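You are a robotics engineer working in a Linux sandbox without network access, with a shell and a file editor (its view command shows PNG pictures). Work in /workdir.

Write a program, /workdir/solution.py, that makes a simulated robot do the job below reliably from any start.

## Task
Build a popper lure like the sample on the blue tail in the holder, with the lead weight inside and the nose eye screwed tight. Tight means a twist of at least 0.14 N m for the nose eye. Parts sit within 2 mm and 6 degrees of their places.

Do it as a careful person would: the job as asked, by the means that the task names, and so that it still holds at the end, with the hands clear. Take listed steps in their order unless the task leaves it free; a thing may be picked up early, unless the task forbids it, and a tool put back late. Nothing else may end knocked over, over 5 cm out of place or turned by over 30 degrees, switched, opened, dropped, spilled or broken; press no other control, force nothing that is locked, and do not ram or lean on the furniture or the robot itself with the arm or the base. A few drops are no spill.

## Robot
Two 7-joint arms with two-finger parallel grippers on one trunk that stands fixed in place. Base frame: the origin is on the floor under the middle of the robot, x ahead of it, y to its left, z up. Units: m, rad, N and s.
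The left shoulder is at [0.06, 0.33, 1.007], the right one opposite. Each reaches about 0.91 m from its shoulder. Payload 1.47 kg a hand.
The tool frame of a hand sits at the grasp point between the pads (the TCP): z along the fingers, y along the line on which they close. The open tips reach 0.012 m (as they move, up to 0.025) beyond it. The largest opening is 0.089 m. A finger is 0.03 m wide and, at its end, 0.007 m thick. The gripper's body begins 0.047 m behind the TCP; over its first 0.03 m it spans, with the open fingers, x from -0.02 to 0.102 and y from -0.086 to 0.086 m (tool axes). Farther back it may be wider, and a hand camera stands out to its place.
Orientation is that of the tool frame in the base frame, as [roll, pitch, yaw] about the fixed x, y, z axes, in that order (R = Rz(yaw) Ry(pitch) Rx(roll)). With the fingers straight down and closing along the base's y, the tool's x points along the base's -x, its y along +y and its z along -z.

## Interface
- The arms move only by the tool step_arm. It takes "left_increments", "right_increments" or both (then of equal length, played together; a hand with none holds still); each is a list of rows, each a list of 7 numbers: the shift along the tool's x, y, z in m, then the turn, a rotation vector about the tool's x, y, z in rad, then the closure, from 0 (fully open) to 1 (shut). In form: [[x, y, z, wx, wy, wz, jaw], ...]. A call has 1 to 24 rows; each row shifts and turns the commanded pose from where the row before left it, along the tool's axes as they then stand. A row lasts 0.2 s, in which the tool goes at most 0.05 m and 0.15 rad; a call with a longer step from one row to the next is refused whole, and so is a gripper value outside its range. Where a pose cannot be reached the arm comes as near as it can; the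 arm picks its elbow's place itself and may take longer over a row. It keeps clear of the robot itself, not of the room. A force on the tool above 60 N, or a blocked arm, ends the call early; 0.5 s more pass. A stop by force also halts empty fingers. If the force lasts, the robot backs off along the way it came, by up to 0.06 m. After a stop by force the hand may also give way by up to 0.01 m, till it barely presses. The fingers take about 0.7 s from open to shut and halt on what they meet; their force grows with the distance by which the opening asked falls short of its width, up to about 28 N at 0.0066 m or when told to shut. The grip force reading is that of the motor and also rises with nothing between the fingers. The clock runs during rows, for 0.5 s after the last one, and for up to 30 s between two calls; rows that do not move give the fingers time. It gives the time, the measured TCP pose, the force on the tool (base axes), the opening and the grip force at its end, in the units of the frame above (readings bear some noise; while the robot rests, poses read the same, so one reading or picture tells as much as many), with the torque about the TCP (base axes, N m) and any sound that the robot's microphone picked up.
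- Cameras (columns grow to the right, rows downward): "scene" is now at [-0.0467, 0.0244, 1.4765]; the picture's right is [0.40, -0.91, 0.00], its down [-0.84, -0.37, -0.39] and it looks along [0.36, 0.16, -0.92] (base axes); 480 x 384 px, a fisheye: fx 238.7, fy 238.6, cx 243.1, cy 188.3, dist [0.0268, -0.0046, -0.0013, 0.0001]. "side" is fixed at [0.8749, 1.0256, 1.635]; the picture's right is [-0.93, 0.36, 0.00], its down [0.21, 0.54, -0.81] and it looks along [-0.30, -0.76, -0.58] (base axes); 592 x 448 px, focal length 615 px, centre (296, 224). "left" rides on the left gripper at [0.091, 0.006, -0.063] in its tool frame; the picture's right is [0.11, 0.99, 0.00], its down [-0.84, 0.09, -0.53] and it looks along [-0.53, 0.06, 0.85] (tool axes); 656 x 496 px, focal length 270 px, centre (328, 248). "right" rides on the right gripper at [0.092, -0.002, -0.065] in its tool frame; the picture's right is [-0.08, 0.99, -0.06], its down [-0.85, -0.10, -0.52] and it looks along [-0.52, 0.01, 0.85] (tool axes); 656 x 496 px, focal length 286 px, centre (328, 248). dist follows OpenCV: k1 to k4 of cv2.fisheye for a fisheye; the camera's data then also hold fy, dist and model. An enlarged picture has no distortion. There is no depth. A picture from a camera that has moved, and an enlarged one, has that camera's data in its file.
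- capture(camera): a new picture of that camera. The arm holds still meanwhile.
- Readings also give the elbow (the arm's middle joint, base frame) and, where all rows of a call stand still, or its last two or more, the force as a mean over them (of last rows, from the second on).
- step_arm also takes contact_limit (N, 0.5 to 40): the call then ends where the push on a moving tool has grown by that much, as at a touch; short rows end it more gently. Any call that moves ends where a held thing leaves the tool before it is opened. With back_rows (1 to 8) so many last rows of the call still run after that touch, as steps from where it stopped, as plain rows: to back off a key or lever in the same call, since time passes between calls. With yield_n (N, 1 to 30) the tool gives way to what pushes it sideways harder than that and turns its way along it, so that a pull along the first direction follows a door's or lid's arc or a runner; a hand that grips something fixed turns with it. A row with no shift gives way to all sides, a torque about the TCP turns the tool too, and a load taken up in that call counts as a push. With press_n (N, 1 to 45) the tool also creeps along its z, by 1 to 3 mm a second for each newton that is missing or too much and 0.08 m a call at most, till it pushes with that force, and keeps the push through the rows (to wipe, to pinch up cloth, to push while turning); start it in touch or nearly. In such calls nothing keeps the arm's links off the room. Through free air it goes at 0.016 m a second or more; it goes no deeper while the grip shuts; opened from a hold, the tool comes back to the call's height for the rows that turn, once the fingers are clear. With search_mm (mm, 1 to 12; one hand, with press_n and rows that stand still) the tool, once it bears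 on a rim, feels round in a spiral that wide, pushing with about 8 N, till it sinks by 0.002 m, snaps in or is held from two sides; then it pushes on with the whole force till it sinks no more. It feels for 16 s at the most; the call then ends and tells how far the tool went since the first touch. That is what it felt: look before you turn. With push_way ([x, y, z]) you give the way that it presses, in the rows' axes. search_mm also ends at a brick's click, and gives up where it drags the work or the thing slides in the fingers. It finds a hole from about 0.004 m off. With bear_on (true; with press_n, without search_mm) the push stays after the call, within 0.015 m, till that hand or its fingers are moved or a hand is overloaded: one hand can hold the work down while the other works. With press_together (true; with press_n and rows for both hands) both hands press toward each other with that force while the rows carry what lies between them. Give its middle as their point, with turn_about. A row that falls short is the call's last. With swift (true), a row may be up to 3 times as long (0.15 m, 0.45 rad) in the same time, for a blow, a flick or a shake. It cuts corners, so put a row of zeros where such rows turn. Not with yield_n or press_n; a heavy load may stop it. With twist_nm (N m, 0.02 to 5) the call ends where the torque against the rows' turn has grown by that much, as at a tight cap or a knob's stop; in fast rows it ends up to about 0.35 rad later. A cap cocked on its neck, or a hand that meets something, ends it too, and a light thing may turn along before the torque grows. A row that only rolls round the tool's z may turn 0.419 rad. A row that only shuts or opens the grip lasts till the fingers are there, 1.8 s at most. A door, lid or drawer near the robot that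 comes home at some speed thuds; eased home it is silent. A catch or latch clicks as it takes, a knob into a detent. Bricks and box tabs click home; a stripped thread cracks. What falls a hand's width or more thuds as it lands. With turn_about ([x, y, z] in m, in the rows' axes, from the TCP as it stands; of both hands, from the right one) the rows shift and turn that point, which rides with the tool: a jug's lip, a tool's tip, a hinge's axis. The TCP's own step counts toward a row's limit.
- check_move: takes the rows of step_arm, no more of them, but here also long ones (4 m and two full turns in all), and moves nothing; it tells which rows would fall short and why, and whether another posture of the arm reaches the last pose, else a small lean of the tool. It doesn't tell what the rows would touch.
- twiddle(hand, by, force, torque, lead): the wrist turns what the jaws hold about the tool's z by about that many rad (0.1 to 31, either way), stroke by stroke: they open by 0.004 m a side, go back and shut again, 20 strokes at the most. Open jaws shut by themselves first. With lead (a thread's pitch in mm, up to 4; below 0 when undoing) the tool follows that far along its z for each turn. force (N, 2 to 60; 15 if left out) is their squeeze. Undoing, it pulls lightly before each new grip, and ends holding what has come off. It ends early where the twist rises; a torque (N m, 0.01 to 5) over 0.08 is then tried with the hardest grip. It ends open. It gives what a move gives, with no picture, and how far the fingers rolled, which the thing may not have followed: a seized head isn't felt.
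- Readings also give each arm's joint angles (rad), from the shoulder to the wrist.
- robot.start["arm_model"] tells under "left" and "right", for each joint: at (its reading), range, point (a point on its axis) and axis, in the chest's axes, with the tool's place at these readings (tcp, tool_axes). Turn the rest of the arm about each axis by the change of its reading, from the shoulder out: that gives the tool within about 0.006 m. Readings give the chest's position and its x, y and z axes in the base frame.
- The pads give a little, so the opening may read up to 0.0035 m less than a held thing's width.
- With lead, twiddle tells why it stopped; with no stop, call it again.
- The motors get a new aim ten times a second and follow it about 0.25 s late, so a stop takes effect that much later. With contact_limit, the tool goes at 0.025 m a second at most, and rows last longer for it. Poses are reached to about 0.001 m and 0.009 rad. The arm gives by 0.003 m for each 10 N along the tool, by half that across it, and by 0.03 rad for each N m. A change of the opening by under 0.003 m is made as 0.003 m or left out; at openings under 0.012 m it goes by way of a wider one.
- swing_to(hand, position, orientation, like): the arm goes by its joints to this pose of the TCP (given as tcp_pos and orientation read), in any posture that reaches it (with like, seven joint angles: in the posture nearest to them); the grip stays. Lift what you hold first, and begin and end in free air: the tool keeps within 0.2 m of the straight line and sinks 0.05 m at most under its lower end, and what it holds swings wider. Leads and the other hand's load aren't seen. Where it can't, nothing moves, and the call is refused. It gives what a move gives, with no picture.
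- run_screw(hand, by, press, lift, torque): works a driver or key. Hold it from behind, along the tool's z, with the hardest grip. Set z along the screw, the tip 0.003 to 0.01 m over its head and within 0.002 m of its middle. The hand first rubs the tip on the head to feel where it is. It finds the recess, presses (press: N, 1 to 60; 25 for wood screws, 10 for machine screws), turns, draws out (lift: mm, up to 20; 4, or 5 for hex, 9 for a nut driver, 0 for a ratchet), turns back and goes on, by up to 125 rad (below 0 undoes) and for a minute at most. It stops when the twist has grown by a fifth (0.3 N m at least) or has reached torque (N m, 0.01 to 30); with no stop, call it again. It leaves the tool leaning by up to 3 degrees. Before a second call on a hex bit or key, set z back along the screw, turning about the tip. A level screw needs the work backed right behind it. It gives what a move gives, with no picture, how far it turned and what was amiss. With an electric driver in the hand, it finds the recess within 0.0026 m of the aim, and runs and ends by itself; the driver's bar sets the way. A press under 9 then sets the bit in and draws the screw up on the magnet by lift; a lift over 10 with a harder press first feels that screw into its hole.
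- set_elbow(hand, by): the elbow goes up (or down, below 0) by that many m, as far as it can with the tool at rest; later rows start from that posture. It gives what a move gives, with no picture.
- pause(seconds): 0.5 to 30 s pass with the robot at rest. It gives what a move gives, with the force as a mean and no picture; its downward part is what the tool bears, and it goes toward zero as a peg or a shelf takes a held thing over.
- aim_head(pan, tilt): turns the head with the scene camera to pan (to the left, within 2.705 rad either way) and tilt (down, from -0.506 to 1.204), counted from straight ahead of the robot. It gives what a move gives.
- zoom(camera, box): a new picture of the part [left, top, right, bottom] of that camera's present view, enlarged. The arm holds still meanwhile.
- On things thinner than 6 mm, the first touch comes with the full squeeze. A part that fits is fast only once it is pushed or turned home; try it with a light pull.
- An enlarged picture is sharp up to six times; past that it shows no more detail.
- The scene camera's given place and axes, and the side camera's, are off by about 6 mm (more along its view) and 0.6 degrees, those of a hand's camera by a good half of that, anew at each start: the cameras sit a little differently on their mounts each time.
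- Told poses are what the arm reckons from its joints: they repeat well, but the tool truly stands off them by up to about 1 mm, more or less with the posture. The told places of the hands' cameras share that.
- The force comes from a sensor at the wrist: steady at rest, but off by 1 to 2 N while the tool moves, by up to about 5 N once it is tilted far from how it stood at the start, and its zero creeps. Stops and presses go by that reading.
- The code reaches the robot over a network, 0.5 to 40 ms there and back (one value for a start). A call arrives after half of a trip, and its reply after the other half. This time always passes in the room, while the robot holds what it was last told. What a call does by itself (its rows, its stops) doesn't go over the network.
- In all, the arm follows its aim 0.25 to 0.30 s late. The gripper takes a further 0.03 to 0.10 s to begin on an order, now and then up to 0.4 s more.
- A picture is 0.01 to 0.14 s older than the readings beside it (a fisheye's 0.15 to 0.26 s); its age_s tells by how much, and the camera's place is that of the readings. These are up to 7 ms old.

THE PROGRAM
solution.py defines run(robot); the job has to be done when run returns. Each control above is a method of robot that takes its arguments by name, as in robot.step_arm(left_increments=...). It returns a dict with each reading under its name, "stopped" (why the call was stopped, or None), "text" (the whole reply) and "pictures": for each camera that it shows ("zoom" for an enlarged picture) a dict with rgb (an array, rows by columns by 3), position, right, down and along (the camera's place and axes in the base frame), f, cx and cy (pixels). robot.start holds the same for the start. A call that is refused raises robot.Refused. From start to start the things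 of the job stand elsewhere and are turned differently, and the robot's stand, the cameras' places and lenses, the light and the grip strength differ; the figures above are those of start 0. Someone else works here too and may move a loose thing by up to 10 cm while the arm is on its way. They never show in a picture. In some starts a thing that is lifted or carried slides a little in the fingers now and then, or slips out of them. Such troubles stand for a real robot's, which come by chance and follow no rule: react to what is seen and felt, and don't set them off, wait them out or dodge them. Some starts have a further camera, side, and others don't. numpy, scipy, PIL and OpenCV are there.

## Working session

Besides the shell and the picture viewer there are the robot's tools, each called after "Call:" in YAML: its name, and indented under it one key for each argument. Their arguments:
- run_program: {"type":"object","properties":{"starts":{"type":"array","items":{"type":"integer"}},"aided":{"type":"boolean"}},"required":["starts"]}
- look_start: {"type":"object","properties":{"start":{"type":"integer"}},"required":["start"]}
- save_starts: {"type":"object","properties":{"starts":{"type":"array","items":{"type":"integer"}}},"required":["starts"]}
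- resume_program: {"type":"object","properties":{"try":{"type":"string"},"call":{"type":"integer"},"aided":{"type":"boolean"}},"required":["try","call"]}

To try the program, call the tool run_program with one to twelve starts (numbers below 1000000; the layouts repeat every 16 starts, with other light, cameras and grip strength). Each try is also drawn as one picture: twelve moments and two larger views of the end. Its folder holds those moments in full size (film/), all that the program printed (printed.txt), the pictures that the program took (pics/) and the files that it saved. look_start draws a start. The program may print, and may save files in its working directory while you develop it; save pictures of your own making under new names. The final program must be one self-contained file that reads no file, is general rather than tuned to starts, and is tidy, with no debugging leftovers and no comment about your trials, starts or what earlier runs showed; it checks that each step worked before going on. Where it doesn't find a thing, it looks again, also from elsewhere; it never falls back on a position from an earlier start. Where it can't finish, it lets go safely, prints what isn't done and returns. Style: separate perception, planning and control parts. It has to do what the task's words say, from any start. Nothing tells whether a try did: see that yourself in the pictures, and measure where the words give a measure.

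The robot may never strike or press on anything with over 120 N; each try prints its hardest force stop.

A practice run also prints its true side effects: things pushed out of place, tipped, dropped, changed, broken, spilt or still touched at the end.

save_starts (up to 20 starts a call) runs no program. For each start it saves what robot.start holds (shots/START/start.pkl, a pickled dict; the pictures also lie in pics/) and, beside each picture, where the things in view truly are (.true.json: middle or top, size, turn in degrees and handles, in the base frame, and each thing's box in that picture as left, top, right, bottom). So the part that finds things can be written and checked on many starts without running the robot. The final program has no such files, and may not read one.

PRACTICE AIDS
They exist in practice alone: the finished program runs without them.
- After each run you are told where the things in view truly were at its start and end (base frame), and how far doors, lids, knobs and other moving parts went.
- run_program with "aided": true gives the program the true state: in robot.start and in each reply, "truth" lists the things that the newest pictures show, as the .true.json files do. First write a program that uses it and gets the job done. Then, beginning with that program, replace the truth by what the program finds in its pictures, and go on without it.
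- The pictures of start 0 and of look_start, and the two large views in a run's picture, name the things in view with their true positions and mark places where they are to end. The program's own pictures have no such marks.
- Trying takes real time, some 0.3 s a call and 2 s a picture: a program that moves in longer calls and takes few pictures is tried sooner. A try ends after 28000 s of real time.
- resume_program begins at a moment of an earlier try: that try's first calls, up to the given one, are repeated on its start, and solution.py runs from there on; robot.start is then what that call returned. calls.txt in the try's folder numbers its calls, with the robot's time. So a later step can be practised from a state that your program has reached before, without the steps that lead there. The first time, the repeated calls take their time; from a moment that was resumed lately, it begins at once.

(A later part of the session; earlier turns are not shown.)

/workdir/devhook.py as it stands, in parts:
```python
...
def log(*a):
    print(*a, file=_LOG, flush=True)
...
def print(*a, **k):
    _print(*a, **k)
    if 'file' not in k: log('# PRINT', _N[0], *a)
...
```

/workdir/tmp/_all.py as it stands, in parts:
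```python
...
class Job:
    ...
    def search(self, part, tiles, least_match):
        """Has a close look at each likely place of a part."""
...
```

Call:
run_program:
  starts: [134,135,136,137,138,139,140,141,142,143]

```text
start 134: the program ran to its end; ended at 603 s after 394 calls; force stops 0; side effects: none; picture: runs/020_start134/film.png
truly, at the start (base frame, m): lead weight middle [0.519, 0.081, 0.809], turned 120.0 degrees; white lure body middle [0.529, -0.015, 0.822], turned 11.0 degrees; silver hook collar middle [0.528, 0.207, 0.803], turned 84.0 degrees; red lure head middle [0.66, 0.254, 0.823], turned 3.0 degrees; nose eye middle [0.545, 0.045, 0.804], turned -153.0 degrees; blue lure tail middle [0.629, 0.061, 0.887], turned -86.0 degrees
truly, at the end (base frame, m): lead weight middle [0.629, 0.061, 0.871], turned 124.0 degrees; white lure body middle [0.63, 0.06, 0.895], turned 164.0 degrees; silver hook collar middle [0.631, 0.057, 0.921], turned -78.0 degrees; red lure head middle [0.629, 0.061, 0.949], turned -50.0 degrees; nose eye middle [0.629, 0.061, 0.981], turned 63.0 degrees; blue lure tail middle [0.629, 0.061, 0.887], turned -88.0 degrees
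truly, parts that move: tackle drawer slides from 0 (shut) to 320 (open) mm: 0 at the start, 0 to 0 on the way, 0 at the end; tool drawer slides from 0 (shut) to 320 (open) mm: 35 at the start, 35 to 35 on the way, 35 at the end
The lure is built and its nose eye is tight.

start 135: the program ran to its end; ended at 53 s after 45 calls; force stops 0; side effects: none; picture: runs/020_start135/film.png
truly, at the start (base frame, m): lead weight middle [0.58, 0.038, 0.802], turned -28.0 degrees; white lure body middle [0.637, -0.052, 0.814], turned -128.0 degrees; silver hook collar middle [0.571, 0.172, 0.796], turned -111.0 degrees; red lure head middle [0.636, 0.207, 0.816], turned 88.0 degrees; nose eye middle [0.535, 0.041, 0.797], turned -156.0 degrees; blue lure tail middle [0.652, 0.072, 0.88], turned -89.0 degrees
truly, at the end (base frame, m): lead weight middle [0.58, 0.038, 0.802], turned -28.0 degrees; white lure body middle [0.637, -0.052, 0.814], turned -128.0 degrees; silver hook collar middle [0.571, 0.172, 0.796], turned -111.0 degrees; red lure head middle [0.636, 0.207, 0.816], turned 88.0 degrees; nose eye middle [0.535, 0.041, 0.797], turned -156.0 degrees
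truly, parts that move: tackle drawer slides from 0 (shut) to 320 (open) mm: 0 at the start, 0 to 0 on the way, 0 at the end
Stopped: the right hand did not get to its place (stopped in row 11 (right hand): the arm was blocked; the commanded pose is now the measured one).
Not mounted: lead weight, white body, hook collar, red head, nose eye

start 136: the program ran to its end; ended at 60 s after 50 calls; force stops 0; side effects: none; picture: runs/020_start136/film.png
truly, at the start (base frame, m): lead weight middle [0.607, 0.325, 0.816], turned 130.0 degrees; white lure body middle [0.664, 0.014, 0.829], turned -178.0 degrees; silver hook collar middle [0.578, 0.202, 0.81], turned 178.0 degrees; red lure head middle [0.564, 0.019, 0.83], turned 22.0 degrees; nose eye middle [0.696, -0.049, 0.811], turned -68.0 degrees; blue lure tail middle [0.654, 0.093, 0.894], turned -88.0 degrees
truly, at the end (base frame, m): lead weight middle [0.607, 0.325, 0.816], turned 130.0 degrees; white lure body middle [0.664, 0.014, 0.829], turned -178.0 degrees; silver hook collar middle [0.578, 0.202, 0.81], turned 178.0 degrees; red lure head middle [0.564, 0.019, 0.83], turned 22.0 degrees; nose eye middle [0.696, -0.049, 0.811], turned -68.0 degrees; blue lure tail middle [0.654, 0.093, 0.894], turned -88.0 degrees
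truly, parts that move: tackle drawer slides from 0 (shut) to 320 (open) mm: 0 at the start, 0 to 0 on the way, 0 at the end
Stopped: the right hand did not get to its place (stopped in row 12 (right hand): the arm was blocked (forearm on something outside); the commanded pose is now the measured one).
Not mounted: lead weight, white body, hook collar, red head, nose eye

start 137: the program ran to its end; ended at 599 s after 379 calls; force stops 0; side effects: none; picture: runs/020_start137/film.png
truly, at the start (base frame, m): lead weight middle [0.71, 0.237, 0.8], turned 3.0 degrees; white lure body middle [0.619, 0.034, 0.813], turned -94.0 degrees; silver hook collar middle [0.705, 0.049, 0.794], turned 169.0 degrees; red lure head middle [0.642, 0.26, 0.814], turned -88.0 degrees; nose eye middle [0.651, 0.337, 0.795], turned 111.0 degrees; blue lure tail middle [0.714, 0.135, 0.879], turned -86.0 degrees
truly, at the end (base frame, m): lead weight middle [0.713, 0.135, 0.862], turned 5.0 degrees; white lure body middle [0.713, 0.135, 0.886], turned 26.0 degrees; silver hook collar middle [0.713, 0.131, 0.912], turned -89.0 degrees; red lure head middle [0.714, 0.135, 0.94], turned -90.0 degrees; nose eye middle [0.714, 0.135, 0.972], turned 98.0 degrees
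truly, parts that move: tackle drawer slides from 0 (shut) to 320 (open) mm: 0 at the start, 0 to 0 on the way, 0 at the end; tool drawer slides from 0 (shut) to 320 (open) mm: 40 at the start, 40 to 40 on the way, 40 at the end
The lure is built and its nose eye is tight.

start 138: the program ran to its end; ended at 737 s after 480 calls; force stops 0; side effects: none; picture: runs/020_start138/film.png
truly, at the start (base frame, m): lead weight middle [0.68, -0.24, 0.81], turned -138.0 degrees; white lure body middle [0.617, 0.159, 0.823], turned 127.0 degrees; silver hook collar middle [0.603, -0.037, 0.804], turned -75.0 degrees; red lure head middle [0.712, 0.066, 0.824], turned 10.0 degrees; nose eye middle [0.643, -0.13, 0.805], turned 153.0 degrees
truly, at the end (base frame, m): lead weight middle [0.707, -0.106, 0.872], turned -133.0 degrees; white lure body middle [0.707, -0.106, 0.896], turned 64.0 degrees; silver hook collar middle [0.709, -0.11, 0.922], turned -56.0 degrees; red lure head middle [0.707, -0.106, 0.95], turned -51.0 degrees; nose eye middle [0.707, -0.106, 0.981], turned 59.0 degrees
truly, parts that move: tackle drawer slides from 0 (shut) to 320 (open) mm: 0 at the start, 0 to 0 on the way, 0 at the end; tool drawer slides from 0 (shut) to 320 (open) mm: 0 at the start, 0 to 0 on the way, 0 at the end; degreaser bottle trigger turns from 0 (shut) to 20 (open) degrees: -0 at the start, -0 to -0 on the way, -0 at the end
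Setback with the white body: the right hand did not get to its place (stopped in row 11 (right hand): the held thing left the tool; the commanded pose is now the measured one).
Setback with the red head: the left hand did not get to its place (stopped in row 7 (left hand): the held thing left the tool; the commanded pose is now the measured one).
The lure is built and its nose eye is tight.

start 139: the program ran to its end; ended at 55 s after 43 calls; force stops 0; side effects: none; picture: runs/020_start139/film.png
truly, at the start (base frame, m): lead weight middle [0.706, 0.138, 0.803], turned 154.0 degrees; white lure body middle [0.683, -0.061, 0.815], turned -57.0 degrees; silver hook collar middle [0.698, 0.202, 0.797], turned 151.0 degrees; red lure head middle [0.6, -0.05, 0.817], turned 135.0 degrees; nose eye middle [0.641, 0.09, 0.797], turned 67.0 degrees
truly, at the end (base frame, m): lead weight middle [0.706, 0.138, 0.803], turned 154.0 degrees; white lure body middle [0.683, -0.061, 0.815], turned -57.0 degrees; silver hook collar middle [0.698, 0.202, 0.797], turned 151.0 degrees; red lure head middle [0.6, -0.05, 0.817], turned 135.0 degrees; nose eye middle [0.641, 0.09, 0.797], turned 67.0 degrees
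truly, parts that move: tackle drawer slides from 0 (shut) to 320 (open) mm: 0 at the start, 0 to 0 on the way, 0 at the end
Stopped: the right hand did not get to its place (stopped in row 11 (right hand): the arm was blocked; the commanded pose is now the measured one).
Stopped: the right hand did not get to its place (stopped in row 2 (right hand): the arm was blocked; the commanded pose is now the measured one).
Not mounted: lead weight, white body, hook collar, red head, nose eye

start 140: the program ran to its end; ended at 656 s after 428 calls; force stops 0; side effects: none; picture: runs/020_start140/film.png
truly, at the start (base frame, m): lead weight middle [0.724, -0.093, 0.814], turned -70.0 degrees; white lure body middle [0.593, 0.181, 0.827], turned 93.0 degrees; silver hook collar middle [0.654, 0.281, 0.808], turned 172.0 degrees; red lure head middle [0.607, 0.125, 0.828], turned 87.0 degrees; nose eye middle [0.613, -0.028, 0.809], turned 25.0 degrees; blue lure tail middle [0.666, 0.033, 0.893], turned -88.0 degrees
truly, at the end (base frame, m): lead weight middle [0.666, 0.033, 0.876], turned -59.0 degrees; white lure body middle [0.666, 0.032, 0.9], turned 153.0 degrees; silver hook collar middle [0.667, 0.028, 0.926], turned -89.0 degrees; red lure head middle [0.666, 0.033, 0.954], turned 94.0 degrees; nose eye middle [0.666, 0.033, 0.986], turned 0.0 degrees
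truly, parts that move: tackle drawer slides from 0 (shut) to 320 (open) mm: 59.6 at the start, 59.6 to 59.6 on the way, 59.6 at the end; tool drawer slides from 0 (shut) to 320 (open) mm: 0 at the start, 0 to 0 on the way, 0 at the end; speed dial turns from 0 (shut) to 240 (open) degrees: 0 at the start, 0 to 0 on the way, 0 at the end
The lure is built and its nose eye is tight.

start 141: the program ran to its end; ended at 241 s after 196 calls; force stops 0; side effects: none; picture: runs/020_start141/film.png
truly, at the start (base frame, m): lead weight middle [0.687, -0.042, 0.814], turned -144.0 degrees; white lure body middle [0.626, -0.002, 0.827], turned 104.0 degrees; silver hook collar middle [0.717, 0.19, 0.808], turned -22.0 degrees; red lure head middle [0.649, 0.121, 0.828], turned -30.0 degrees; nose eye middle [0.689, -0.116, 0.809], turned -3.0 degrees
truly, at the end (base frame, m): lead weight middle [0.733, 0.02, 0.876], turned -166.0 degrees; white lure body middle [0.733, 0.02, 0.9], turned 98.0 degrees; silver hook collar middle [0.717, 0.19, 0.808], turned -22.0 degrees; red lure head middle [0.649, 0.121, 0.828], turned -30.0 degrees; nose eye middle [0.689, -0.116, 0.809], turned -3.0 degrees
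truly, parts that move: tackle drawer slides from 0 (shut) to 320 (open) mm: 30.7 at the start, 30.7 to 30.7 on the way, 30.7 at the end
Setback with the hook collar: the right hand did not get to its place (stopped in row 9 (right hand): the arm was blocked (forearm on something outside); the commanded pose is now the measured one).
Setback with the hook collar: the right hand did not get to its place (stopped in row 7 (right hand): the arm was blocked (forearm on something outside); the commanded pose is now the measured one).
Setback with the hook collar: the right hand did not get to its place (stopped in row 11 (right hand): the arm was blocked; the commanded pose is now the measured one).
Setback with the hook collar: the right hand did not get to its place (stopped in row 8 (right hand): the arm was blocked; the commanded pose is now the measured one).
Setback with the hook collar: the right hand did not get to its place (stopped in row 10 (right hand): the arm was blocked (forearm on something outside); the commanded pose is now the measured one).
Setback with the hook collar: the right hand did not get to its place (stopped in row 8 (right hand): the arm was blocked; the commanded pose is now the measured one).
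Stopped: the hook collar could not be mounted.
Stopped: the right hand did not get to its place (stopped in row 3 (right hand): the arm was blocked; the commanded pose is now the measured one).
Not mounted: hook collar, red head, nose eye

start 142: the program ran to its end; ended at 52 s after 42 calls; force stops 0; side effects: none; picture: runs/020_start142/film.png
truly, at the start (base frame, m): lead weight middle [0.577, 0.06, 0.809], turned -135.0 degrees; white lure body middle [0.508, 0.065, 0.821], turned 50.0 degrees; silver hook collar middle [0.601, -0.043, 0.803], turned 126.0 degrees; red lure head middle [0.603, 0.159, 0.823], turned 43.0 degrees; nose eye middle [0.542, 0.244, 0.804], turned 51.0 degrees; blue lure tail middle [0.631, 0.057, 0.887], turned -93.0 degrees
truly, at the end (base frame, m): lead weight middle [0.577, 0.06, 0.809], turned -135.0 degrees; white lure body middle [0.508, 0.065, 0.821], turned 50.0 degrees; silver hook collar middle [0.601, -0.043, 0.803], turned 126.0 degrees; red lure head middle [0.603, 0.159, 0.823], turned 43.0 degrees; nose eye middle [0.542, 0.244, 0.804], turned 51.0 degrees; blue lure tail middle [0.631, 0.057, 0.887], turned -93.0 degrees
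truly, parts that move: tackle drawer slides from 0 (shut) to 320 (open) mm: 25.3 at the start, 25.3 to 25.3 on the way, 25.3 at the end
Stopped: the right hand did not get to its place (stopped in row 9 (right hand): the arm was blocked (forearm on something outside); the commanded pose is now the measured one).
Stopped: the right hand did not get to its place (stopped in row 2 (right hand): the arm was blocked (forearm on something outside); the commanded pose is now the measured one).
Not mounted: lead weight, white body, hook collar, red head, nose eye

start 143: the program ran to its end; ended at 204 s after 219 calls; force stops 0; side effects: none; picture: runs/020_start143/film.png
truly, at the start (base frame, m): lead weight middle [0.57, 0.191, 0.809], turned 31.0 degrees; white lure body middle [0.689, 0.153, 0.822], turned -166.0 degrees; silver hook collar middle [0.653, 0.032, 0.803], turned 125.0 degrees; red lure head middle [0.731, 0.278, 0.823], turned 141.0 degrees; nose eye middle [0.626, 0.142, 0.804], turned 156.0 degrees; blue lure tail middle [0.689, 0.092, 0.887], turned -85.0 degrees
truly, at the end (base frame, m): lead weight middle [0.603, 0.147, 0.806], turned -31.0 degrees; white lure body middle [0.689, 0.153, 0.822], turned -166.0 degrees; silver hook collar middle [0.653, 0.032, 0.803], turned 125.0 degrees; red lure head middle [0.731, 0.278, 0.823], turned 141.0 degrees; nose eye middle [0.626, 0.142, 0.804], turned 156.0 degrees
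truly, parts that move: tackle drawer slides from 0 (shut) to 320 (open) mm: 0 at the start, 0 to 0 on the way, 0 at the end
Setback with the lead weight: the left hand did not get to its place (stopped in row 5 (left hand): the held thing left the tool; the commanded pose is now the measured one).
Setback with the lead weight: no grip on it leads to the wire.
Setback with the lead weight: no grip on it leads to the wire.
Setback with the lead weight: no grip on it leads to the wire.
Setback with the lead weight: no grip on it leads to the wire.
Setback with the lead weight: no grip on it leads to the wire.
Stopped: the lead weight could not be mounted.
Not mounted: lead weight, white body, hook collar, red head, nose eye
```

```bash
cd /workdir; grep -v "zoom\|pause\|capture\|^#" runs/020_start142/log.txt | cut -c1-150 | sed 's/F \[.*w/ w/' | paste - - | cut -c1-260 | head -40
```

```text
1 t3.5 swing l   -> p [ 399.7  320.2 1126.7]  w88.8 g 0.1  	   J [ 0.04 -0.89  0.    2.48 -0.02  1.02  0.04] E [-134.  337. 1233.] like [ 0.04 -0.88  0.    2.48 -0.02  1.02  0.05] off 0.00
2 t7.1 swing r   -> p [ 399.8 -319.7 1127.5]  w88.8 g 0.0  	   J [ 0.04 -0.89  0.    2.48 -0.02  1.03  0.04] E [-133. -338. 1233.] like [ 0.04 -0.88  0.    2.48 -0.02  1.02  0.05] off 0.00
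3 t9.5 step_ r 9 rows [  90.8 -320.    80.9    0.    87.3    0. ]  -> p [ 520.1    0.5 1107.9]  w88.8 g 0.0  	   J [-0.13 -0.07  0.86  1.89 -0.45  0.89  0.96] E [  79. -293. 1302.] 
4 t11.2 swing r   -> p [ 520.4    0.3 1107.4]  w88.8 g 0.0  	   J [ 0.73 -0.04  0.02  1.88 -0.52  0.9   1.  ] E [  89. -303. 1302.] like [ 0.75 -0.05  0.    1.89 -0.52  0.9   1.  ] off 0.02
8 t14.8 step_ r 5 rows [  58.7  -20.9   88.2  298.2 -174.3 -516.5]  -> p [ 609.7   44.2 1062.6]  w88.8 g 0.0  	   J [ 0.57  0.32  0.03  1.52 -0.01  0.87  0.01] E [ 178. -253. 1269.] 
9 t15.5 step_ r 1 rows [-10.5   0.   22.7   0.    0.    0. ]  -> p [ 609.7   43.7 1036.7]  w88.8 g 0.1  	   J [ 0.57  0.32  0.03  1.58 -0.01  0.8   0.01] E [ 179. -252. 1268.] 
13 t17.6 step_ r 1 rows [ 10.6   0.  -22.7   0.    0.    0. ]  -> p [ 609.8   44.  1062.2]  w88.8 g 0.0  	   J [ 0.57  0.31  0.04  1.52 -0.01  0.87  0.01] E [ 178. -253. 1269.] 
14 t19.7 step_ r 7 rows [  -8.8  -21.1   -5.5 -392.2  174.3  679.3]  -> p [ 593.9   62.  1062.4]  w88.8 g 0.	   J [ 0.91  0.36 -0.17  1.48 -0.52  0.99  1.17] E [ 160. -215. 1263.] 
15 t21.2 step_ r 1 rows [-14.4   0.   20.6   0.   52.4   0. ]  -> p [ 594.4   62.1 1037.3]  w88.8 g 0.1  	   J [ 0.98  0.36 -0.25  1.57 -0.58  0.89  1.25] E [ 155. -211. 1263.] 
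19 t23.2 step_ r 1 rows [ 15.5   0.  -19.8   0.  -52.4   0. ]  -> p [ 593.7   61.5 1061. ]  w88.8 g 0.1  	   J [ 0.95  0.37 -0.23  1.48 -0.5   0.98  1.15] E [ 158. -212. 1262.] 
20 t26.9 step_ r 12 rows [    2.3    43.1     1.6   900.9     0.  -1286.7]  -> p [ 620.6   22.2 1061.7]  w88.8 	   J [ 0.26  0.36  0.2   1.48  0.5   0.98 -1.16] E [ 205. -281. 1262.] 
21 t27.8 swing r   -> p [ 620.5   22.3 1062. ]  w88.8 g 0.0  	   J [ 0.4   0.36  0.03  1.48  0.58  1.01 -1.2 ] E [ 200. -270. 1263.] like [ 0.42  0.36  0.    1.47  0.59  1.01 -1.21] off 0.03
22 t29.4 step_ r 1 rows [-14.4   0.   20.6   0.   52.4   0. ]  -> p [ 620.2   22.4 1037. ]  w88.8 g 0.0  	   J [ 0.37  0.35  0.05  1.57  0.66  0.92 -1.29] E [ 199. -272. 1264.] 
26 t31.3 step_ r 1 rows [ 15.5   0.  -19.8   0.  -52.4   0. ]  -> p [ 620.9   22.3 1060.4]  w88.8 g 0.1  	   J [ 0.39  0.36  0.04  1.48  0.58  1.   -1.2 ] E [ 200. -270. 1263.] 
27 t32.3 step_ r 2 rows [ -36.7  -11.8  -25.7 -100.1    0.   143. ]  -> p [ 598.1  -18.  1062.3]  w88.8 g 0.1  	   J [ 0.4   0.17  0.01  1.75  0.58  0.86 -1.11] E [ 154. -290. 1287.] 
28 t33.8 step_ r 4 rows [-19.5   0.   20.    0.  436.3   0. ]  -> p [ 598.7  -18.4 1034.4]  w88.8 g 0.0  	   J [ 0.28  0.14  0.08  1.99  1.37  0.71 -1.83] E [ 147. -301. 1290.] 
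32 t36.3 step_ r 4 rows [  21.6    0.   -17.7    0.  -436.3    0. ]  -> p [ 599.   -18.6 1061.9]  w88.8 g 0.1 	   J [ 0.38  0.18  0.03  1.74  0.57  0.86 -1.1 ] E [ 155. -291. 1286.] 
33 t39.7 step_ r 10 rows [   4.3  -85.3    3.  -700.8    0.  1000.8]  -> p [ 547.3   56.4 1060.2]  w88.8 g 0.0  	   J [ 0.8   0.18 -0.01  1.74 -0.58  0.86  1.11] E [ 132. -256. 1286.] 
34 t41.8 step_ r 4 rows [-19.6   0.   19.9   0.1 436.3   0. ]  -> p [ 547.8   56.6 1033.9]  w88.8 g 0.1  	   J [ 0.91  0.14 -0.07  1.99 -1.38  0.72  1.84] E [ 120. -259. 1290.] 
38 t44.3 step_ r 1 rows [ 8.4  0.  -4.8  0.   0.   0. ]  -> p [ 547.7   56.2 1043.2]  w88.8 g 0.1  	   J [ 0.9   0.13 -0.07  1.98 -1.35  0.73  1.81] E [ 118. -262. 1291.] 
39 t45.7 step_ r 4 rows [  21.6    0.   -17.8    0.  -436.3    0. ]  -> p [ 547.4   57.1 1072.2]  w88.8 g 0.1 	   J [ 0.8   0.17 -0.01  1.71 -0.57  0.89  1.09] E [ 131. -257. 1287.] 
40 t48.8 step_ r 11 rows [ -91.8  377.7 -125.     7.3  -87.3  -11.6]  -> p [ 449.3 -192.7 1107. ]  w88.8 g 0.1 	   J [ 0.66 -0.62 -0.17  2.38 -0.45  0.92  0.68] E [ -35. -416. 1276.] 
41 t50.5 step_ r 4 rows [-32.3 127.2 -42.7  -1.  -29.4   4.3]  -> p [ 444.1 -207.  1109.4]  w88.8 g 0.0 stopped i	   J [ 0.59 -0.65 -0.14  2.4  -0.41  0.92  0.62] E [ -50. -413. 1271.] 
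```

View /workdir/runs/020_start142/film.png

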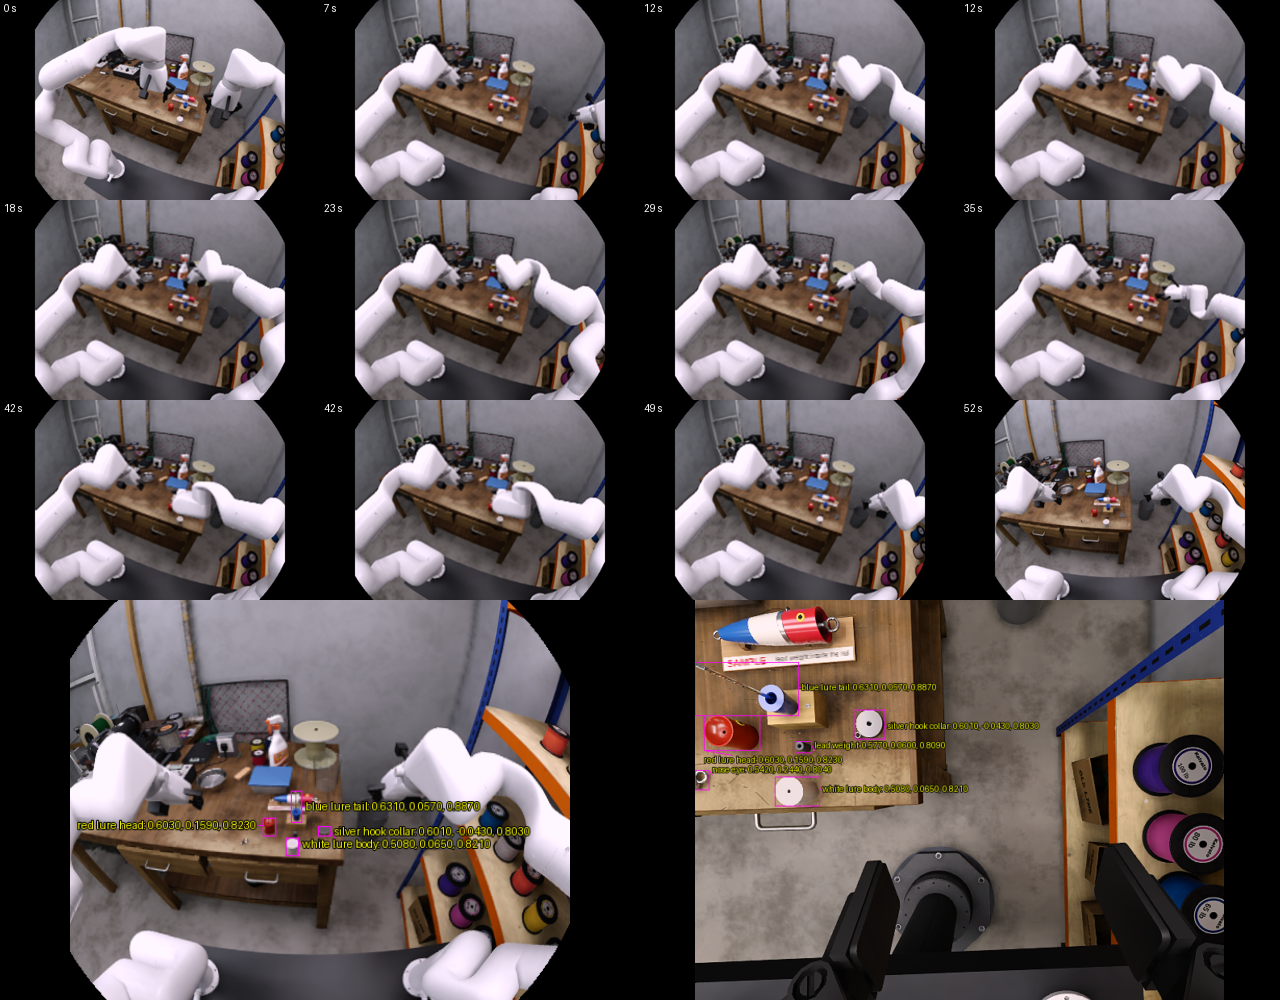

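```bash
cd /workdir && for n in 134 135 136 137 138 139 140 141 142 143; do echo == $n; python3 - <<E
import re
L=open('runs/020_start$n/log.txt').read().split('\n')
ys=[]
for a,b in zip(L,L[1:]):
    if b.startswith('   J') and ' r ' in a[:30]:
        e=[float(x) for x in re.search(r'E \[(.*?)\]',b).group(1).split()]
        if 'blocked' in a: print('BLOCK',a.split()[0],re.search(r'p \[.*?\]',a).group(0),b[:100])
        else: ys.append((e[1],a.split()[0],e))
    if 'off' in b and float(b.split()[-1])>.15: print('OFF',a[:70],b)
    if 'REFUSED' in a or 'out of reach' in a: print(a[:60],a[-150:])
print(sorted(ys)[:3])
E
done 2>&1 | cut -c1-260
```

```text
== 134
OFF 111 t120.1 swing l   -> p [ 528.9  -14.9 1070.4] F [-0.3, -0.8, 0.1] T    J [ 0.49  0.05  0.21  1.83 -0.25  0.88  0.55] E [ 113.  290. 1297.] like [ 0.69  0.05  0.    1.83 -0.23  0.87  0.54] off 0.21
OFF 136 t156.5 swing l   -> p [ 532.8  197.3 1067.9] F [-0.5, -0.4, 0.1] T    J [ 0.41 -0.08 -0.18  1.87  0.1   1.2  -0.68] E [  90.  327. 1303.] like [ 0.23 -0.07  0.    1.87  0.11  1.21 -0.7 ] off 0.19
OFF 247 t329.7 swing l   -> p [ 522.  213. 1066.] F [-0.4, 0.1, -0.4] T [-    J [-0.35 -0.01  0.59  1.77  0.01  1.39  2.42] E [ 108.  316. 1300.] like [ 0.25 -0.01  0.    1.77 -0.    1.38  2.43] off 0.60
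[(-342.0, '21', [56.0, -342.0, 1304.0]), (-342.0, '22', [56.0, -342.0, 1304.0]), (-342.0, '26', [56.0, -342.0, 1304.0])]
== 135
BLOCK 41 p [ 409.3 -301.1 1123.5]    J [ 0.6  -0.91 -0.3   2.46 -0.46  1.08  0.47] E [ -96. -456. 1227.] 
[(-459.0, '43', [-107.0, -459.0, 1217.0]), (-456.0, '42', [-96.0, -456.0, 1227.0]), (-338.0, '2', [-133.0, -338.0, 1233.0])]
== 136
BLOCK 46 p [ 425.1 -257.  1118.5]    J [ 0.58 -0.79 -0.22  2.43 -0.41  1.01  0.52] E [ -77. -434. 1250.] 
[(-447.0, '48', [-110.0, -447.0, 1221.0]), (-434.0, '47', [-77.0, -434.0, 1250.0]), (-338.0, '49', [-134.0, -338.0, 1233.0])]
== 137
[(-367.0, '40', [-130.0, -367.0, 1233.0]), (-337.0, '2', [-133.0, -337.0, 1234.0]), (-303.0, '4', [89.0, -303.0, 1302.0])]
== 138
166 t216.8 step_ l 24 rows [   23.     41.7     7.2    -0.1  0.07] w54.0 g 0.2  {'left hand out of reach, approached as far as the arm can': 'row 3 (row 3: the arm is stretched; short by 0.003 m and 0.122 rad)'}
[(-389.0, '133', [-128.0, -389.0, 1230.0]), (-342.0, '21', [49.0, -342.0, 1304.0]), (-341.0, '22', [48.0, -341.0, 1304.0])]
== 139
BLOCK 41 p [ 448.4 -240.4 1111.5]    J [ 0.59 -0.68 -0.21  2.4  -0.42  0.95  0.57] E [ -55. -419. 1267.] 
BLOCK 42 p [ 444.8 -243.6 1109.4]    J [ 0.52 -0.69 -0.16  2.41 -0.37  0.94  0.52] E [ -62. -410. 1266.] 
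[(-338.0, '2', [-133.0, -338.0, 1234.0]), (-303.0, '4', [87.0, -303.0, 1302.0]), (-301.0, '21', [284.0, -301.0, 1201.0])]
== 140
OFF 110 t122.5 swing l   -> p [ 592.1  181.9 1076.8] F [-0.5, -0.2, 0.2] T    J [ 0.57  0.02 -0.42  1.81  0.39  1.06 -1.05] E [ 118.  319. 1299.] like [ 0.15  0.02  0.    1.81  0.39  1.06 -1.05] off 0.42
OFF 128 t149.3 swing l   -> p [ 553.    32.6 1076.8] F [-1.8, 0.2, 0.6] T     J [ 1.12 -0.03 -0.47  1.95 -0.53  0.78  0.95] E [  99.  305. 1301.] like [ 0.64 -0.02  0.    1.95 -0.52  0.77  0.94] off 0.48
OFF 168 t212.6 swing l   -> p [ 553.    32.9 1076.9] F [-1.9, -0.1, 0.5] T    J [ 0.83 -0.02 -0.18  1.96 -0.52  0.77  0.94] E [  97.  304. 1301.] like [ 0.64 -0.02  0.    1.95 -0.52  0.77  0.94] off 0.18
OFF 184 t237.9 swing l   -> p [ 553.1   31.9 1076.2] F [-1.8, 0.5, 0.7] T     J [ 1.   -0.02 -0.35  1.96 -0.53  0.77  0.95] E [  98.  304. 1301.] like [ 0.64 -0.02  0.    1.95 -0.52  0.77  0.94] off 0.36
OFF 239 t313.4 swing l   -> p [ 552.9   32.6 1076.8] F [-1.8, 0.3, 0.7] T     J [ 0.99 -0.03 -0.35  1.96 -0.54  0.77  0.95] E [  98.  305. 1301.] like [ 0.64 -0.02  0.    1.95 -0.52  0.77  0.94] off 0.35
OFF 281 t389.9 swing l   -> p [ 553.2   32.1 1076.2] F [-1.4, 0.5, 0.7] T     J [ 0.27 -0.02  0.37  1.96 -0.51  0.77  0.94] E [  95.  301. 1301.] like [ 0.64 -0.02  0.    1.95 -0.52  0.77  0.94] off 0.37
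OFF 420 t643.9 swing l   -> p [ 553.1   32.8 1076.5] F [-1.9, 0.2, 0.4] T     J [ 0.99 -0.02 -0.34  1.95 -0.53  0.78  0.94] E [  98.  304. 1301.] like [ 0.64 -0.02  0.    1.95 -0.52  0.77  0.94] off 0.34
[(-446.0, '260', [-112.0, -446.0, 1221.0]), (-340.0, '40', [-134.0, -340.0, 1233.0]), (-337.0, '2', [-133.0, -337.0, 1233.0])]
== 141
BLOCK 2 p [ 368.7 -182.  1097.9]    J [ 0.77 -0.54 -0.24  2.17 -0.12  1.42 -2.07] E [  -8. -414. 1284.] like [ 0.04 -0.88  0.    2.48
OFF 2 t5.3 swing r   -> p [ 368.7 -182.  1097.9] F [-0.3, 0.3, 0.0] T [-0.    J [ 0.77 -0.54 -0.24  2.17 -0.12  1.42 -2.07] E [  -8. -414. 1284.] like [ 0.04 -0.88  0.    2.48 -0.02  1.02  0.05] off 2.12
BLOCK 135 p [ 475.8 -202.6 1107.8]    J [ 0.57 -0.54 -0.15  2.33 -0.39  0.87  0.59] E [ -25. -395. 1285.] 
BLOCK 147 p [ 466.5 -235.6 1115.2]    J [ 0.48 -0.61 -0.14  2.36 -0.33  0.89  0.46] E [ -47. -393. 1277.] 
BLOCK 159 p [ 446.1 -232.3 1121.1]    J [ 0.41 -0.67 -0.07  2.38 -0.27  0.92  0.45] E [ -68. -390. 1269.] 
BLOCK 170 p [ 428.5 -285.  1121.8]    J [ 0.29 -0.78 -0.09  2.44 -0.21  0.95  0.29] E [-100. -384. 1252.] 
BLOCK 182 p [ 461.  -202.  1119.4]    J [ 0.52 -0.58 -0.09  2.33 -0.34  0.91  0.57] E [ -41. -392. 1280.] 
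BLOCK 194 p [ 459.6 -248.2 1120.2]    J [ 0.4  -0.65 -0.11  2.38 -0.28  0.89  0.41] E [ -63. -389. 1272.] 
BLOCK 195 p [ 443.1 -267.9 1121.4]    J [ 0.39 -0.73 -0.13  2.42 -0.28  0.93  0.37] E [ -81. -396. 1261.] 
[(-395.0, '136', [-25.0, -395.0, 1285.0]), (-395.0, '148', [-48.0, -395.0, 1277.0]), (-392.0, '183', [-41.0, -392.0, 1280.0])]
== 142
BLOCK 40 p [ 449.3 -192.7 1107. ]    J [ 0.66 -0.62 -0.17  2.38 -0.45  0.92  0.68] E [ -35. -416. 1276.] 
BLOCK 41 p [ 444.1 -207.  1109.4]    J [ 0.59 -0.65 -0.14  2.4  -0.41  0.92  0.62] E [ -50. -413. 1271.] 
[(-338.0, '2', [-133.0, -338.0, 1233.0]), (-303.0, '4', [89.0, -303.0, 1302.0]), (-301.0, '28', [147.0, -301.0, 1290.0])]
== 143
[(-341.0, '40', [-134.0, -341.0, 1233.0]), (-338.0, '2', [-133.0, -338.0, 1233.0]), (-304.0, '4', [87.0, -304.0, 1302.0])]
```

```bash
cd /workdir && for n in 134 138 137 140; do echo == $n; grep "^#\|REFUSED" runs/020_start$n/log.txt | grep "STROKE\|threaded\|REFUSED\|PRINT\|solve" | cut -c1-200 | awk '/STROKE/{printf "%s%s ", $5,$6; next}{print}' | sed 's/False//g'; done; awk '/find_threaded.*nose/{f=1} f' runs/020_start134/log.txt | grep -v "^   J\|zoom\|pause" | sed -n '6,26p' | cut -c1-200
```

```text
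== 134
# 38 solve_mount => [P([-1.4 -2.  -0.9] yaw0.4 tilt0.4), [629.7  60.3 972.3]] 0.0s
# 73 solve_mount => [P([ 1.5 -5.3 -1.7] yaw-0.0 tilt0.1), [630.2  60.1 971.7]] 0.0s
# 107 find_threaded v107 lead weight P([630.2  60.1 860.7] yaw-85.5 tilt0.0) => [0.636, P([630.2  60.2 859.9] yaw-85.5 tilt0.0)] 0.0s
# 132 find_threaded v132 white body P([630.2  60.1 871.7] yaw-85.5 tilt0.0) => [0.736, P([630.1  60.3 871.2] yaw-85.5 tilt0.1)] 0.1s
# 156 find_threaded v156 hook collar P([630.2  60.1 916.7] yaw-85.5 tilt0.0) => [0.699, P([630.1  59.5 916.3] yaw109.5 tilt0.3)] 1.1s
# 173 find_threaded v173 hook collar P([630.2  60.1 916.7] yaw-85.5 tilt0.0) => [0.668, P([630.4  59.8 916.3] yaw-160.3 tilt0.2)] 1.0s
# 189 find_threaded v189 hook collar P([630.2  60.1 916.7] yaw-85.5 tilt0.0) => [0.595, P([630.1  59.1 916.7] yaw-85.6 tilt0.2)] 1.1s
# 213 find_threaded v213 red head P([630.2  60.1 924.7] yaw-85.5 tilt0.0) => [0.711, P([630.8  59.5 924. ] yaw141.8 tilt0.0)] 0.2s
# 229 find_threaded v229 red head P([630.2  60.1 924.7] yaw-85.5 tilt0.0) => [0.723, P([631.1  60.1 924. ] yaw97.1 tilt0.0)] 0.2s
# 268 find_threaded v268 nose eye P([630.2  60.1 963.2] yaw-85.5 tilt0.0) => [0.714, P([631.   59.9 966.6] yaw-85.3 tilt0.3)] 0.3s
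[0.021,] [0.031,] [0.031,] [0.010,] [0.010,] [0.010,] [-0.002,] [0.010,] [0.002,] [0.009,] [0.032,] [0.030,] [0.010,] [0.032,] [0.008,] [0.020,] [0.040,] [0.000,] [0.010,] [0.000,] [-0.010,] [-0.010,] [0.021,] [0.040,] [-0.008,True] [0.201,] # 389 find_threaded v389 nose eye P([630.2  60.1 963.2] yaw-85.5 tilt0.0) => [0.683, P([630.9  59.9 962.5] yaw62.3 tilt0.1)] 0.2s
# PRINT 393 The lure is built and its nose eye is tight.
== 138
# 38 solve_mount => [P([ 0.3 -3.5 -2.3] yaw0.4 tilt0.1), [ 707.1 -106.1  973.4]] 0.0s
# 73 solve_mount => [P([ 2.8  0.7 -5.9] yaw0.1 tilt0.1), [ 706.9 -105.6  973. ]] 0.0s
# 108 find_threaded v108 lead weight P([ 707.1 -106.1  862.4] yaw-93.8 tilt0.0) => [0.583, P([ 707.1 -105.8  863. ] yaw-93.8 tilt0.1)] 0.0s
# PRINT 117 Setback with the white body: the right hand did not get to its place (stopped in row 11 (right hand): the held thing left the tool; the commanded pose is now the measured one).
# 170 find_threaded v170 white body P([ 706.9 -105.6  873. ] yaw-93.8 tilt0.0) => [0.763, P([ 707.3 -105.3  873.3] yaw-93.8 tilt0.0)] 0.1s
# 195 find_threaded v195 hook collar P([ 706.9 -105.6  918. ] yaw-93.8 tilt0.0) => [0.710, P([ 706.4 -105.5  918.4] yaw-48.9 tilt0.4)] 1.2s
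# 210 find_threaded v210 hook collar P([ 706.9 -105.6  918. ] yaw-93.8 tilt0.0) => [0.621, P([ 706.5 -104.9  918.5] yaw-94.2 tilt0.4)] 1.1s
# PRINT 220 Setback with the red head: the left hand did not get to its place (stopped in row 7 (left hand): the held thing left the tool; the commanded pose is now the measured one).
# 271 find_threaded v271 red head P([ 706.9 -105.6  926. ] yaw-93.8 tilt0.0) => [0.699, P([ 706.8 -105.6  926. ] yaw148.2 tilt0.0)] 0.2s
# 287 find_threaded v287 red head P([ 706.9 -105.6  926. ] yaw-93.8 tilt0.0) => [0.686, P([ 707.3 -105.1  926.1] yaw90.1 tilt0.0)] 0.2s
# 304 find_threaded v304 red head P([ 706.9 -105.6  926. ] yaw-93.8 tilt0.0) => [0.699, P([ 707.1 -105.1  926.3] yaw87.0 tilt0.0)] 0.2s
# 343 find_threaded v343 nose eye P([ 706.9 -105.6  964.5] yaw-93.8 tilt0.0) => [0.703, P([ 707.5 -105.8  968.5] yaw-94.3 tilt0.2)] 0.3s
[-0.009,] [0.021,] [-0.051,] [0.032,] [0.009,] [-0.023,] [-0.025,] [-0.023,] [-0.009,] [0.002,] [0.012,] [0.075,] [-0.031,] [0.001,] [0.033,] [0.021,] [-0.031,] [0.022,] [0.001,] [-0.001,] [0.001,] [0.001,] [-0.021,] [0.042,] [0.035,True] [0.233,] # 475 find_threaded v475 nose eye P([ 706.9 -105.6  964.5] yaw-93.8 tilt0.0) => [0.707, P([ 707.5 -105.9  964.5] yaw59.0 tilt0.1)] 0.3s
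# PRINT 479 The lure is built and its nose eye is tight.
== 137
# 38 solve_mount => [P([-1.4 -4.1  1.1] yaw0.4 tilt0.1), [713.7 135.7 964.3]] 0.0s
# 71 solve_mount => [P([ 0.1  1.2 -0.4] yaw-0.5 tilt0.3), [713.8 134.5 963.8]] 0.1s
# 107 find_threaded v107 lead weight P([713.8 134.5 852.8] yaw-86.3 tilt0.0) => [0.577, P([714.  134.8 852.3] yaw-86.3 tilt0.2)] 0.0s
# 130 find_threaded v130 white body P([713.8 134.5 863.8] yaw-86.3 tilt0.0) => [0.764, P([715.  134.4 862.7] yaw-86.2 tilt0.1)] 0.0s
# 153 find_threaded v153 hook collar P([713.8 134.5 908.8] yaw-86.3 tilt0.0) => [0.695, P([714.  134.5 907.7] yaw155.0 tilt0.4)] 1.1s
# 169 find_threaded v169 hook collar P([713.8 134.5 908.8] yaw-86.3 tilt0.0) => [0.625, P([713.8 135.  907.6] yaw-115.3 tilt0.5)] 1.0s
# 186 find_threaded v186 hook collar P([713.8 134.5 908.8] yaw-86.3 tilt0.0) => [0.724, P([713.9 135.2 907.9] yaw-84.2 tilt0.4)] 1.0s
# 209 find_threaded v209 red head P([713.8 134.5 916.8] yaw-86.3 tilt0.0) => [0.692, P([715.2 134.5 915.4] yaw67.2 tilt0.0)] 0.2s
# 225 find_threaded v225 red head P([713.8 134.5 916.8] yaw-86.3 tilt0.0) => [0.684, P([715.4 134.6 915.3] yaw94.8 tilt0.0)] 0.2s
# 255 find_threaded v255 nose eye P([713.8 134.5 955.3] yaw-86.3 tilt0.0) => [0.707, P([714.5 134.9 957.9] yaw-40.5 tilt0.2)] 0.3s
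[0.010,] [0.009,] [-0.000,] [-0.012,] [0.030,] [0.010,] [0.020,] [0.021,] [0.020,] [0.019,] [-0.010,] [-0.009,] [0.010,] [0.011,] [0.010,] [0.011,] [-0.000,] [0.040,] [0.010,] [-0.030,] [0.000,] [0.000,] [-0.001,] [0.011,] [0.020,True] [0.261,] # 374 find_threaded v374 nose eye P([713.8 134.5 955.3] yaw-86.3 tilt0.0) => [0.686, P([714.5 135.  953.9] yaw-83.0 tilt0.2)] 0.3s
# PRINT 378 The lure is built and its nose eye is tight.
== 140
# 37 solve_mount => [P([ 1.7 -4.2 -0.1] yaw-0.1 tilt0.5), [665.9  33.2 977.9]] 0.0s
# 72 solve_mount => [P([-1.5 -2.3 -1.7] yaw-0.2 tilt0.2), [665.2  32.5 977.4]] 0.1s
# 106 find_threaded v106 lead weight P([665.2  32.5 866.4] yaw-88.5 tilt0.0) => [0.619, P([665.2  32.7 866.3] yaw-88.5 tilt0.1)] 0.0s
# 131 find_threaded v131 white body P([665.2  32.5 877.4] yaw-88.5 tilt0.0) => [0.766, P([665.3  32.8 877.4] yaw-88.5 tilt0.2)] 0.1s
# 155 find_threaded v155 hook collar P([665.2  32.5 922.4] yaw-88.5 tilt0.0) => [0.664, P([664.6  32.6 922.7] yaw152.5 tilt0.4)] 1.1s
# 171 find_threaded v171 hook collar P([665.2  32.5 922.4] yaw-88.5 tilt0.0) => [0.579, P([665.   32.4 922.5] yaw-118.6 tilt0.4)] 1.0s
# 187 find_threaded v187 hook collar P([665.2  32.5 922.4] yaw-88.5 tilt0.0) => [0.596, P([664.9  32.2 922.8] yaw-83.2 tilt0.2)] 1.0s
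# 203 find_threaded v203 hook collar P([665.2  32.5 922.4] yaw-88.5 tilt0.0) => [0.636, P([665.5  32.1 922.6] yaw-88.9 tilt0.3)] 1.1s
# 226 find_threaded v226 red head P([665.2  32.5 930.4] yaw-88.5 tilt0.0) => [0.721, P([665.9  32.5 930.1] yaw57.8 tilt0.0)] 0.2s
# 242 find_threaded v242 red head P([665.2  32.5 930.4] yaw-88.5 tilt0.0) => [0.715, P([666.3  32.  930.1] yaw92.9 tilt0.0)] 0.2s
# 284 find_threaded v284 nose eye P([665.2  32.5 968.9] yaw-88.5 tilt0.0) => [0.673, P([665.7  31.9 972.8] yaw31.4 tilt0.0)] 0.3s
[0.011,] [-0.000,] [-0.011,] [-0.041,] [0.021,] [0.010,] [0.071,] [-0.021,] [0.010,] [0.001,] [0.008,] [0.021,] [0.001,] [-0.011,] [0.000,] [0.009,] [0.009,] [-0.012,] [0.008,] [0.010,] [0.030,] [0.010,] [0.010,] [0.050,] [0.150,] [0.181,] [0.190,] [0.221,] # 423 find_threaded v423 nose eye P([665.2  32.5 968.9] yaw-88.5 tilt0.0) => [0.489, P([665.1  31.5 968.9] yaw-2.9 tilt0.1)] 0.2s
# PRINT 427 The lure is built and its nose eye is tight.
273 t369.0 step_ l 2 rows [ -14.7   -0.9   20.3 -153.7    0.   211.6]  -> p [ 626.9   60.4 1038.5] F [-1.1, -0.7, -0.1] T [0.12, -0.14, 0.06] w34.4 g 0.0  
274 t370.7 step_ l 6 rows [-17.6   0.   24.2   0.    0.    0. ] {'contact_limit': 4} -> p [ 627.1   59.8 1008.4] F [-1.3, -0.7, 0.2] T [0.11, -0.15, 0.06] w34.4 g 0.0  
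# 274 lower => 0.000 0.0s
275 t371.8 step_ l 2 rows [0. 0. 0. 0. 0. 0.]  -> p [ 627.    59.8 1008.6] F [-1.4, -0.7, 0.6] T [0.11, -0.16, 0.06] w22.0 g 27.4  
276 t375.1 step_ l 14 rows [   0.2   -4.     0.2 -769.6    0.  1059.1] {'twist_nm': 0.15} -> p [ 628.9   63.  1008.1] F [-0.7, -0.7, 0.8] T [0.19, -0.01, 0.08] w22.0 g 27.7  
277 t376.3 step_ l 2 rows [0. 0. 0. 0. 0. 0.]  -> p [ 628.9   62.8 1008.1] F [-0.5, -0.7, 0.9] T [0.16, -0.03, 0.06] w34.7 g 0.0  
# 277 STROKE => [0.021, False] 0.0s
278 t378.1 step_ l 5 rows [    0.5     4.7     0.6   925.4     0.  -1273.7] {'swift': True} -> p [ 626.8   58.6 1007.8] F [-1.4, -0.7, -0.5] T [0.12, -0.2, 0.01] w34.7 g 0.3  
279 t379.5 step_ l 2 rows [0. 0. 0. 0. 0. 0.]  -> p [ 627.    58.9 1008.2] F [-0.9, -0.5, -0.1] T [0.12, -0.15, 0.02] w4.3 g 26.2  
280 t383.3 step_ l 16 rows [   0.2   -4.8    0.1 -925.4    0.  1273.7] {'twist_nm': 0.15} -> p [ 629.2   62.5 1008. ] F [-0.6, -0.8, 0.8] T [0.15, -0.03, 0.07] w4.3 g 25.3  
281 t384.4 step_ l 2 rows [0. 0. 0. 0. 0. 0.]  -> p [ 629.2   62.5 1008. ] F [-0.4, -0.6, 0.9] T [0.15, -0.02, 0.04] w34.1 g 0.0  
# 281 STROKE => [0.031, False] 0.0s
282 t386.3 step_ l 5 rows [    0.5     4.8     0.6   923.7     0.  -1271.2] {'swift': True} -> p [ 627.    58.8 1007.4] F [-1.2, -0.7, -0.1] T [0.11, -0.16, 0.03] w34.1 g 0.1  
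283 t388.2 step_ l 2 rows [0. 0. 0. 0. 0. 0.]  -> p [ 627.4   59.1 1008.1] F [-1.0, -0.6, 2.2] T [0.11, -0.17, 0.01] w22.0 g 27.8  
284 t391.9 step_ l 16 rows [   0.2   -4.9    0.1 -923.7    0.  1271.3] {'twist_nm': 0.15} -> p [ 628.9   62.9 1008.2] F [-0.9, -0.4, 3.8] T [0.18, 0.01, 0.08] w22.0 g 27.6  
285 t393.1 step_ l 2 rows [0. 0. 0. 0. 0. 0.]  -> p [ 628.9   62.9 1007.3] F [-0.5, -0.5, 0.6] T [0.1, -0.03, 0.05] w34.7 g 0.0  
# 285 STROKE => [0.031, False] 0.0s
286 t395.6 step_ l 5 rows [    0.5     4.8     0.6   919.5     0.  -1265.7] {'swift': True} -> p [ 627.4   59.9 1007. ] F [-1.1, -0.6, 0.3] T [0.09, -0.11, 0.02] w34.7 g 0.1  
287 t396.9 step_ l 2 rows [0. 0. 0. 0. 0. 0.]  -> p [ 627.5   59.8 1007.9] F [-1.1, -0.6, 1.7] T [0.1, -0.17, 0.02] w4.3 g 26.0  
288 t401.4 step_ l 16 rows [   0.1   -4.8    0.1 -919.5    0.  1265.6] {'twist_nm': 0.15} -> p [ 629.2   62.9 1007.8] F [-0.9, -0.3, 0.6] T [0.25, -0.01, 0.09] w4.3 g 25.9  
289 t402.9 step_ l 2 rows [0. 0. 0. 0. 0. 0.]  -> p [ 629.4   62.9 1007.8] F [-0.7, -0.6, 0.7] T [0.12, -0.06, 0.08] w34.1 g 0.0  
```

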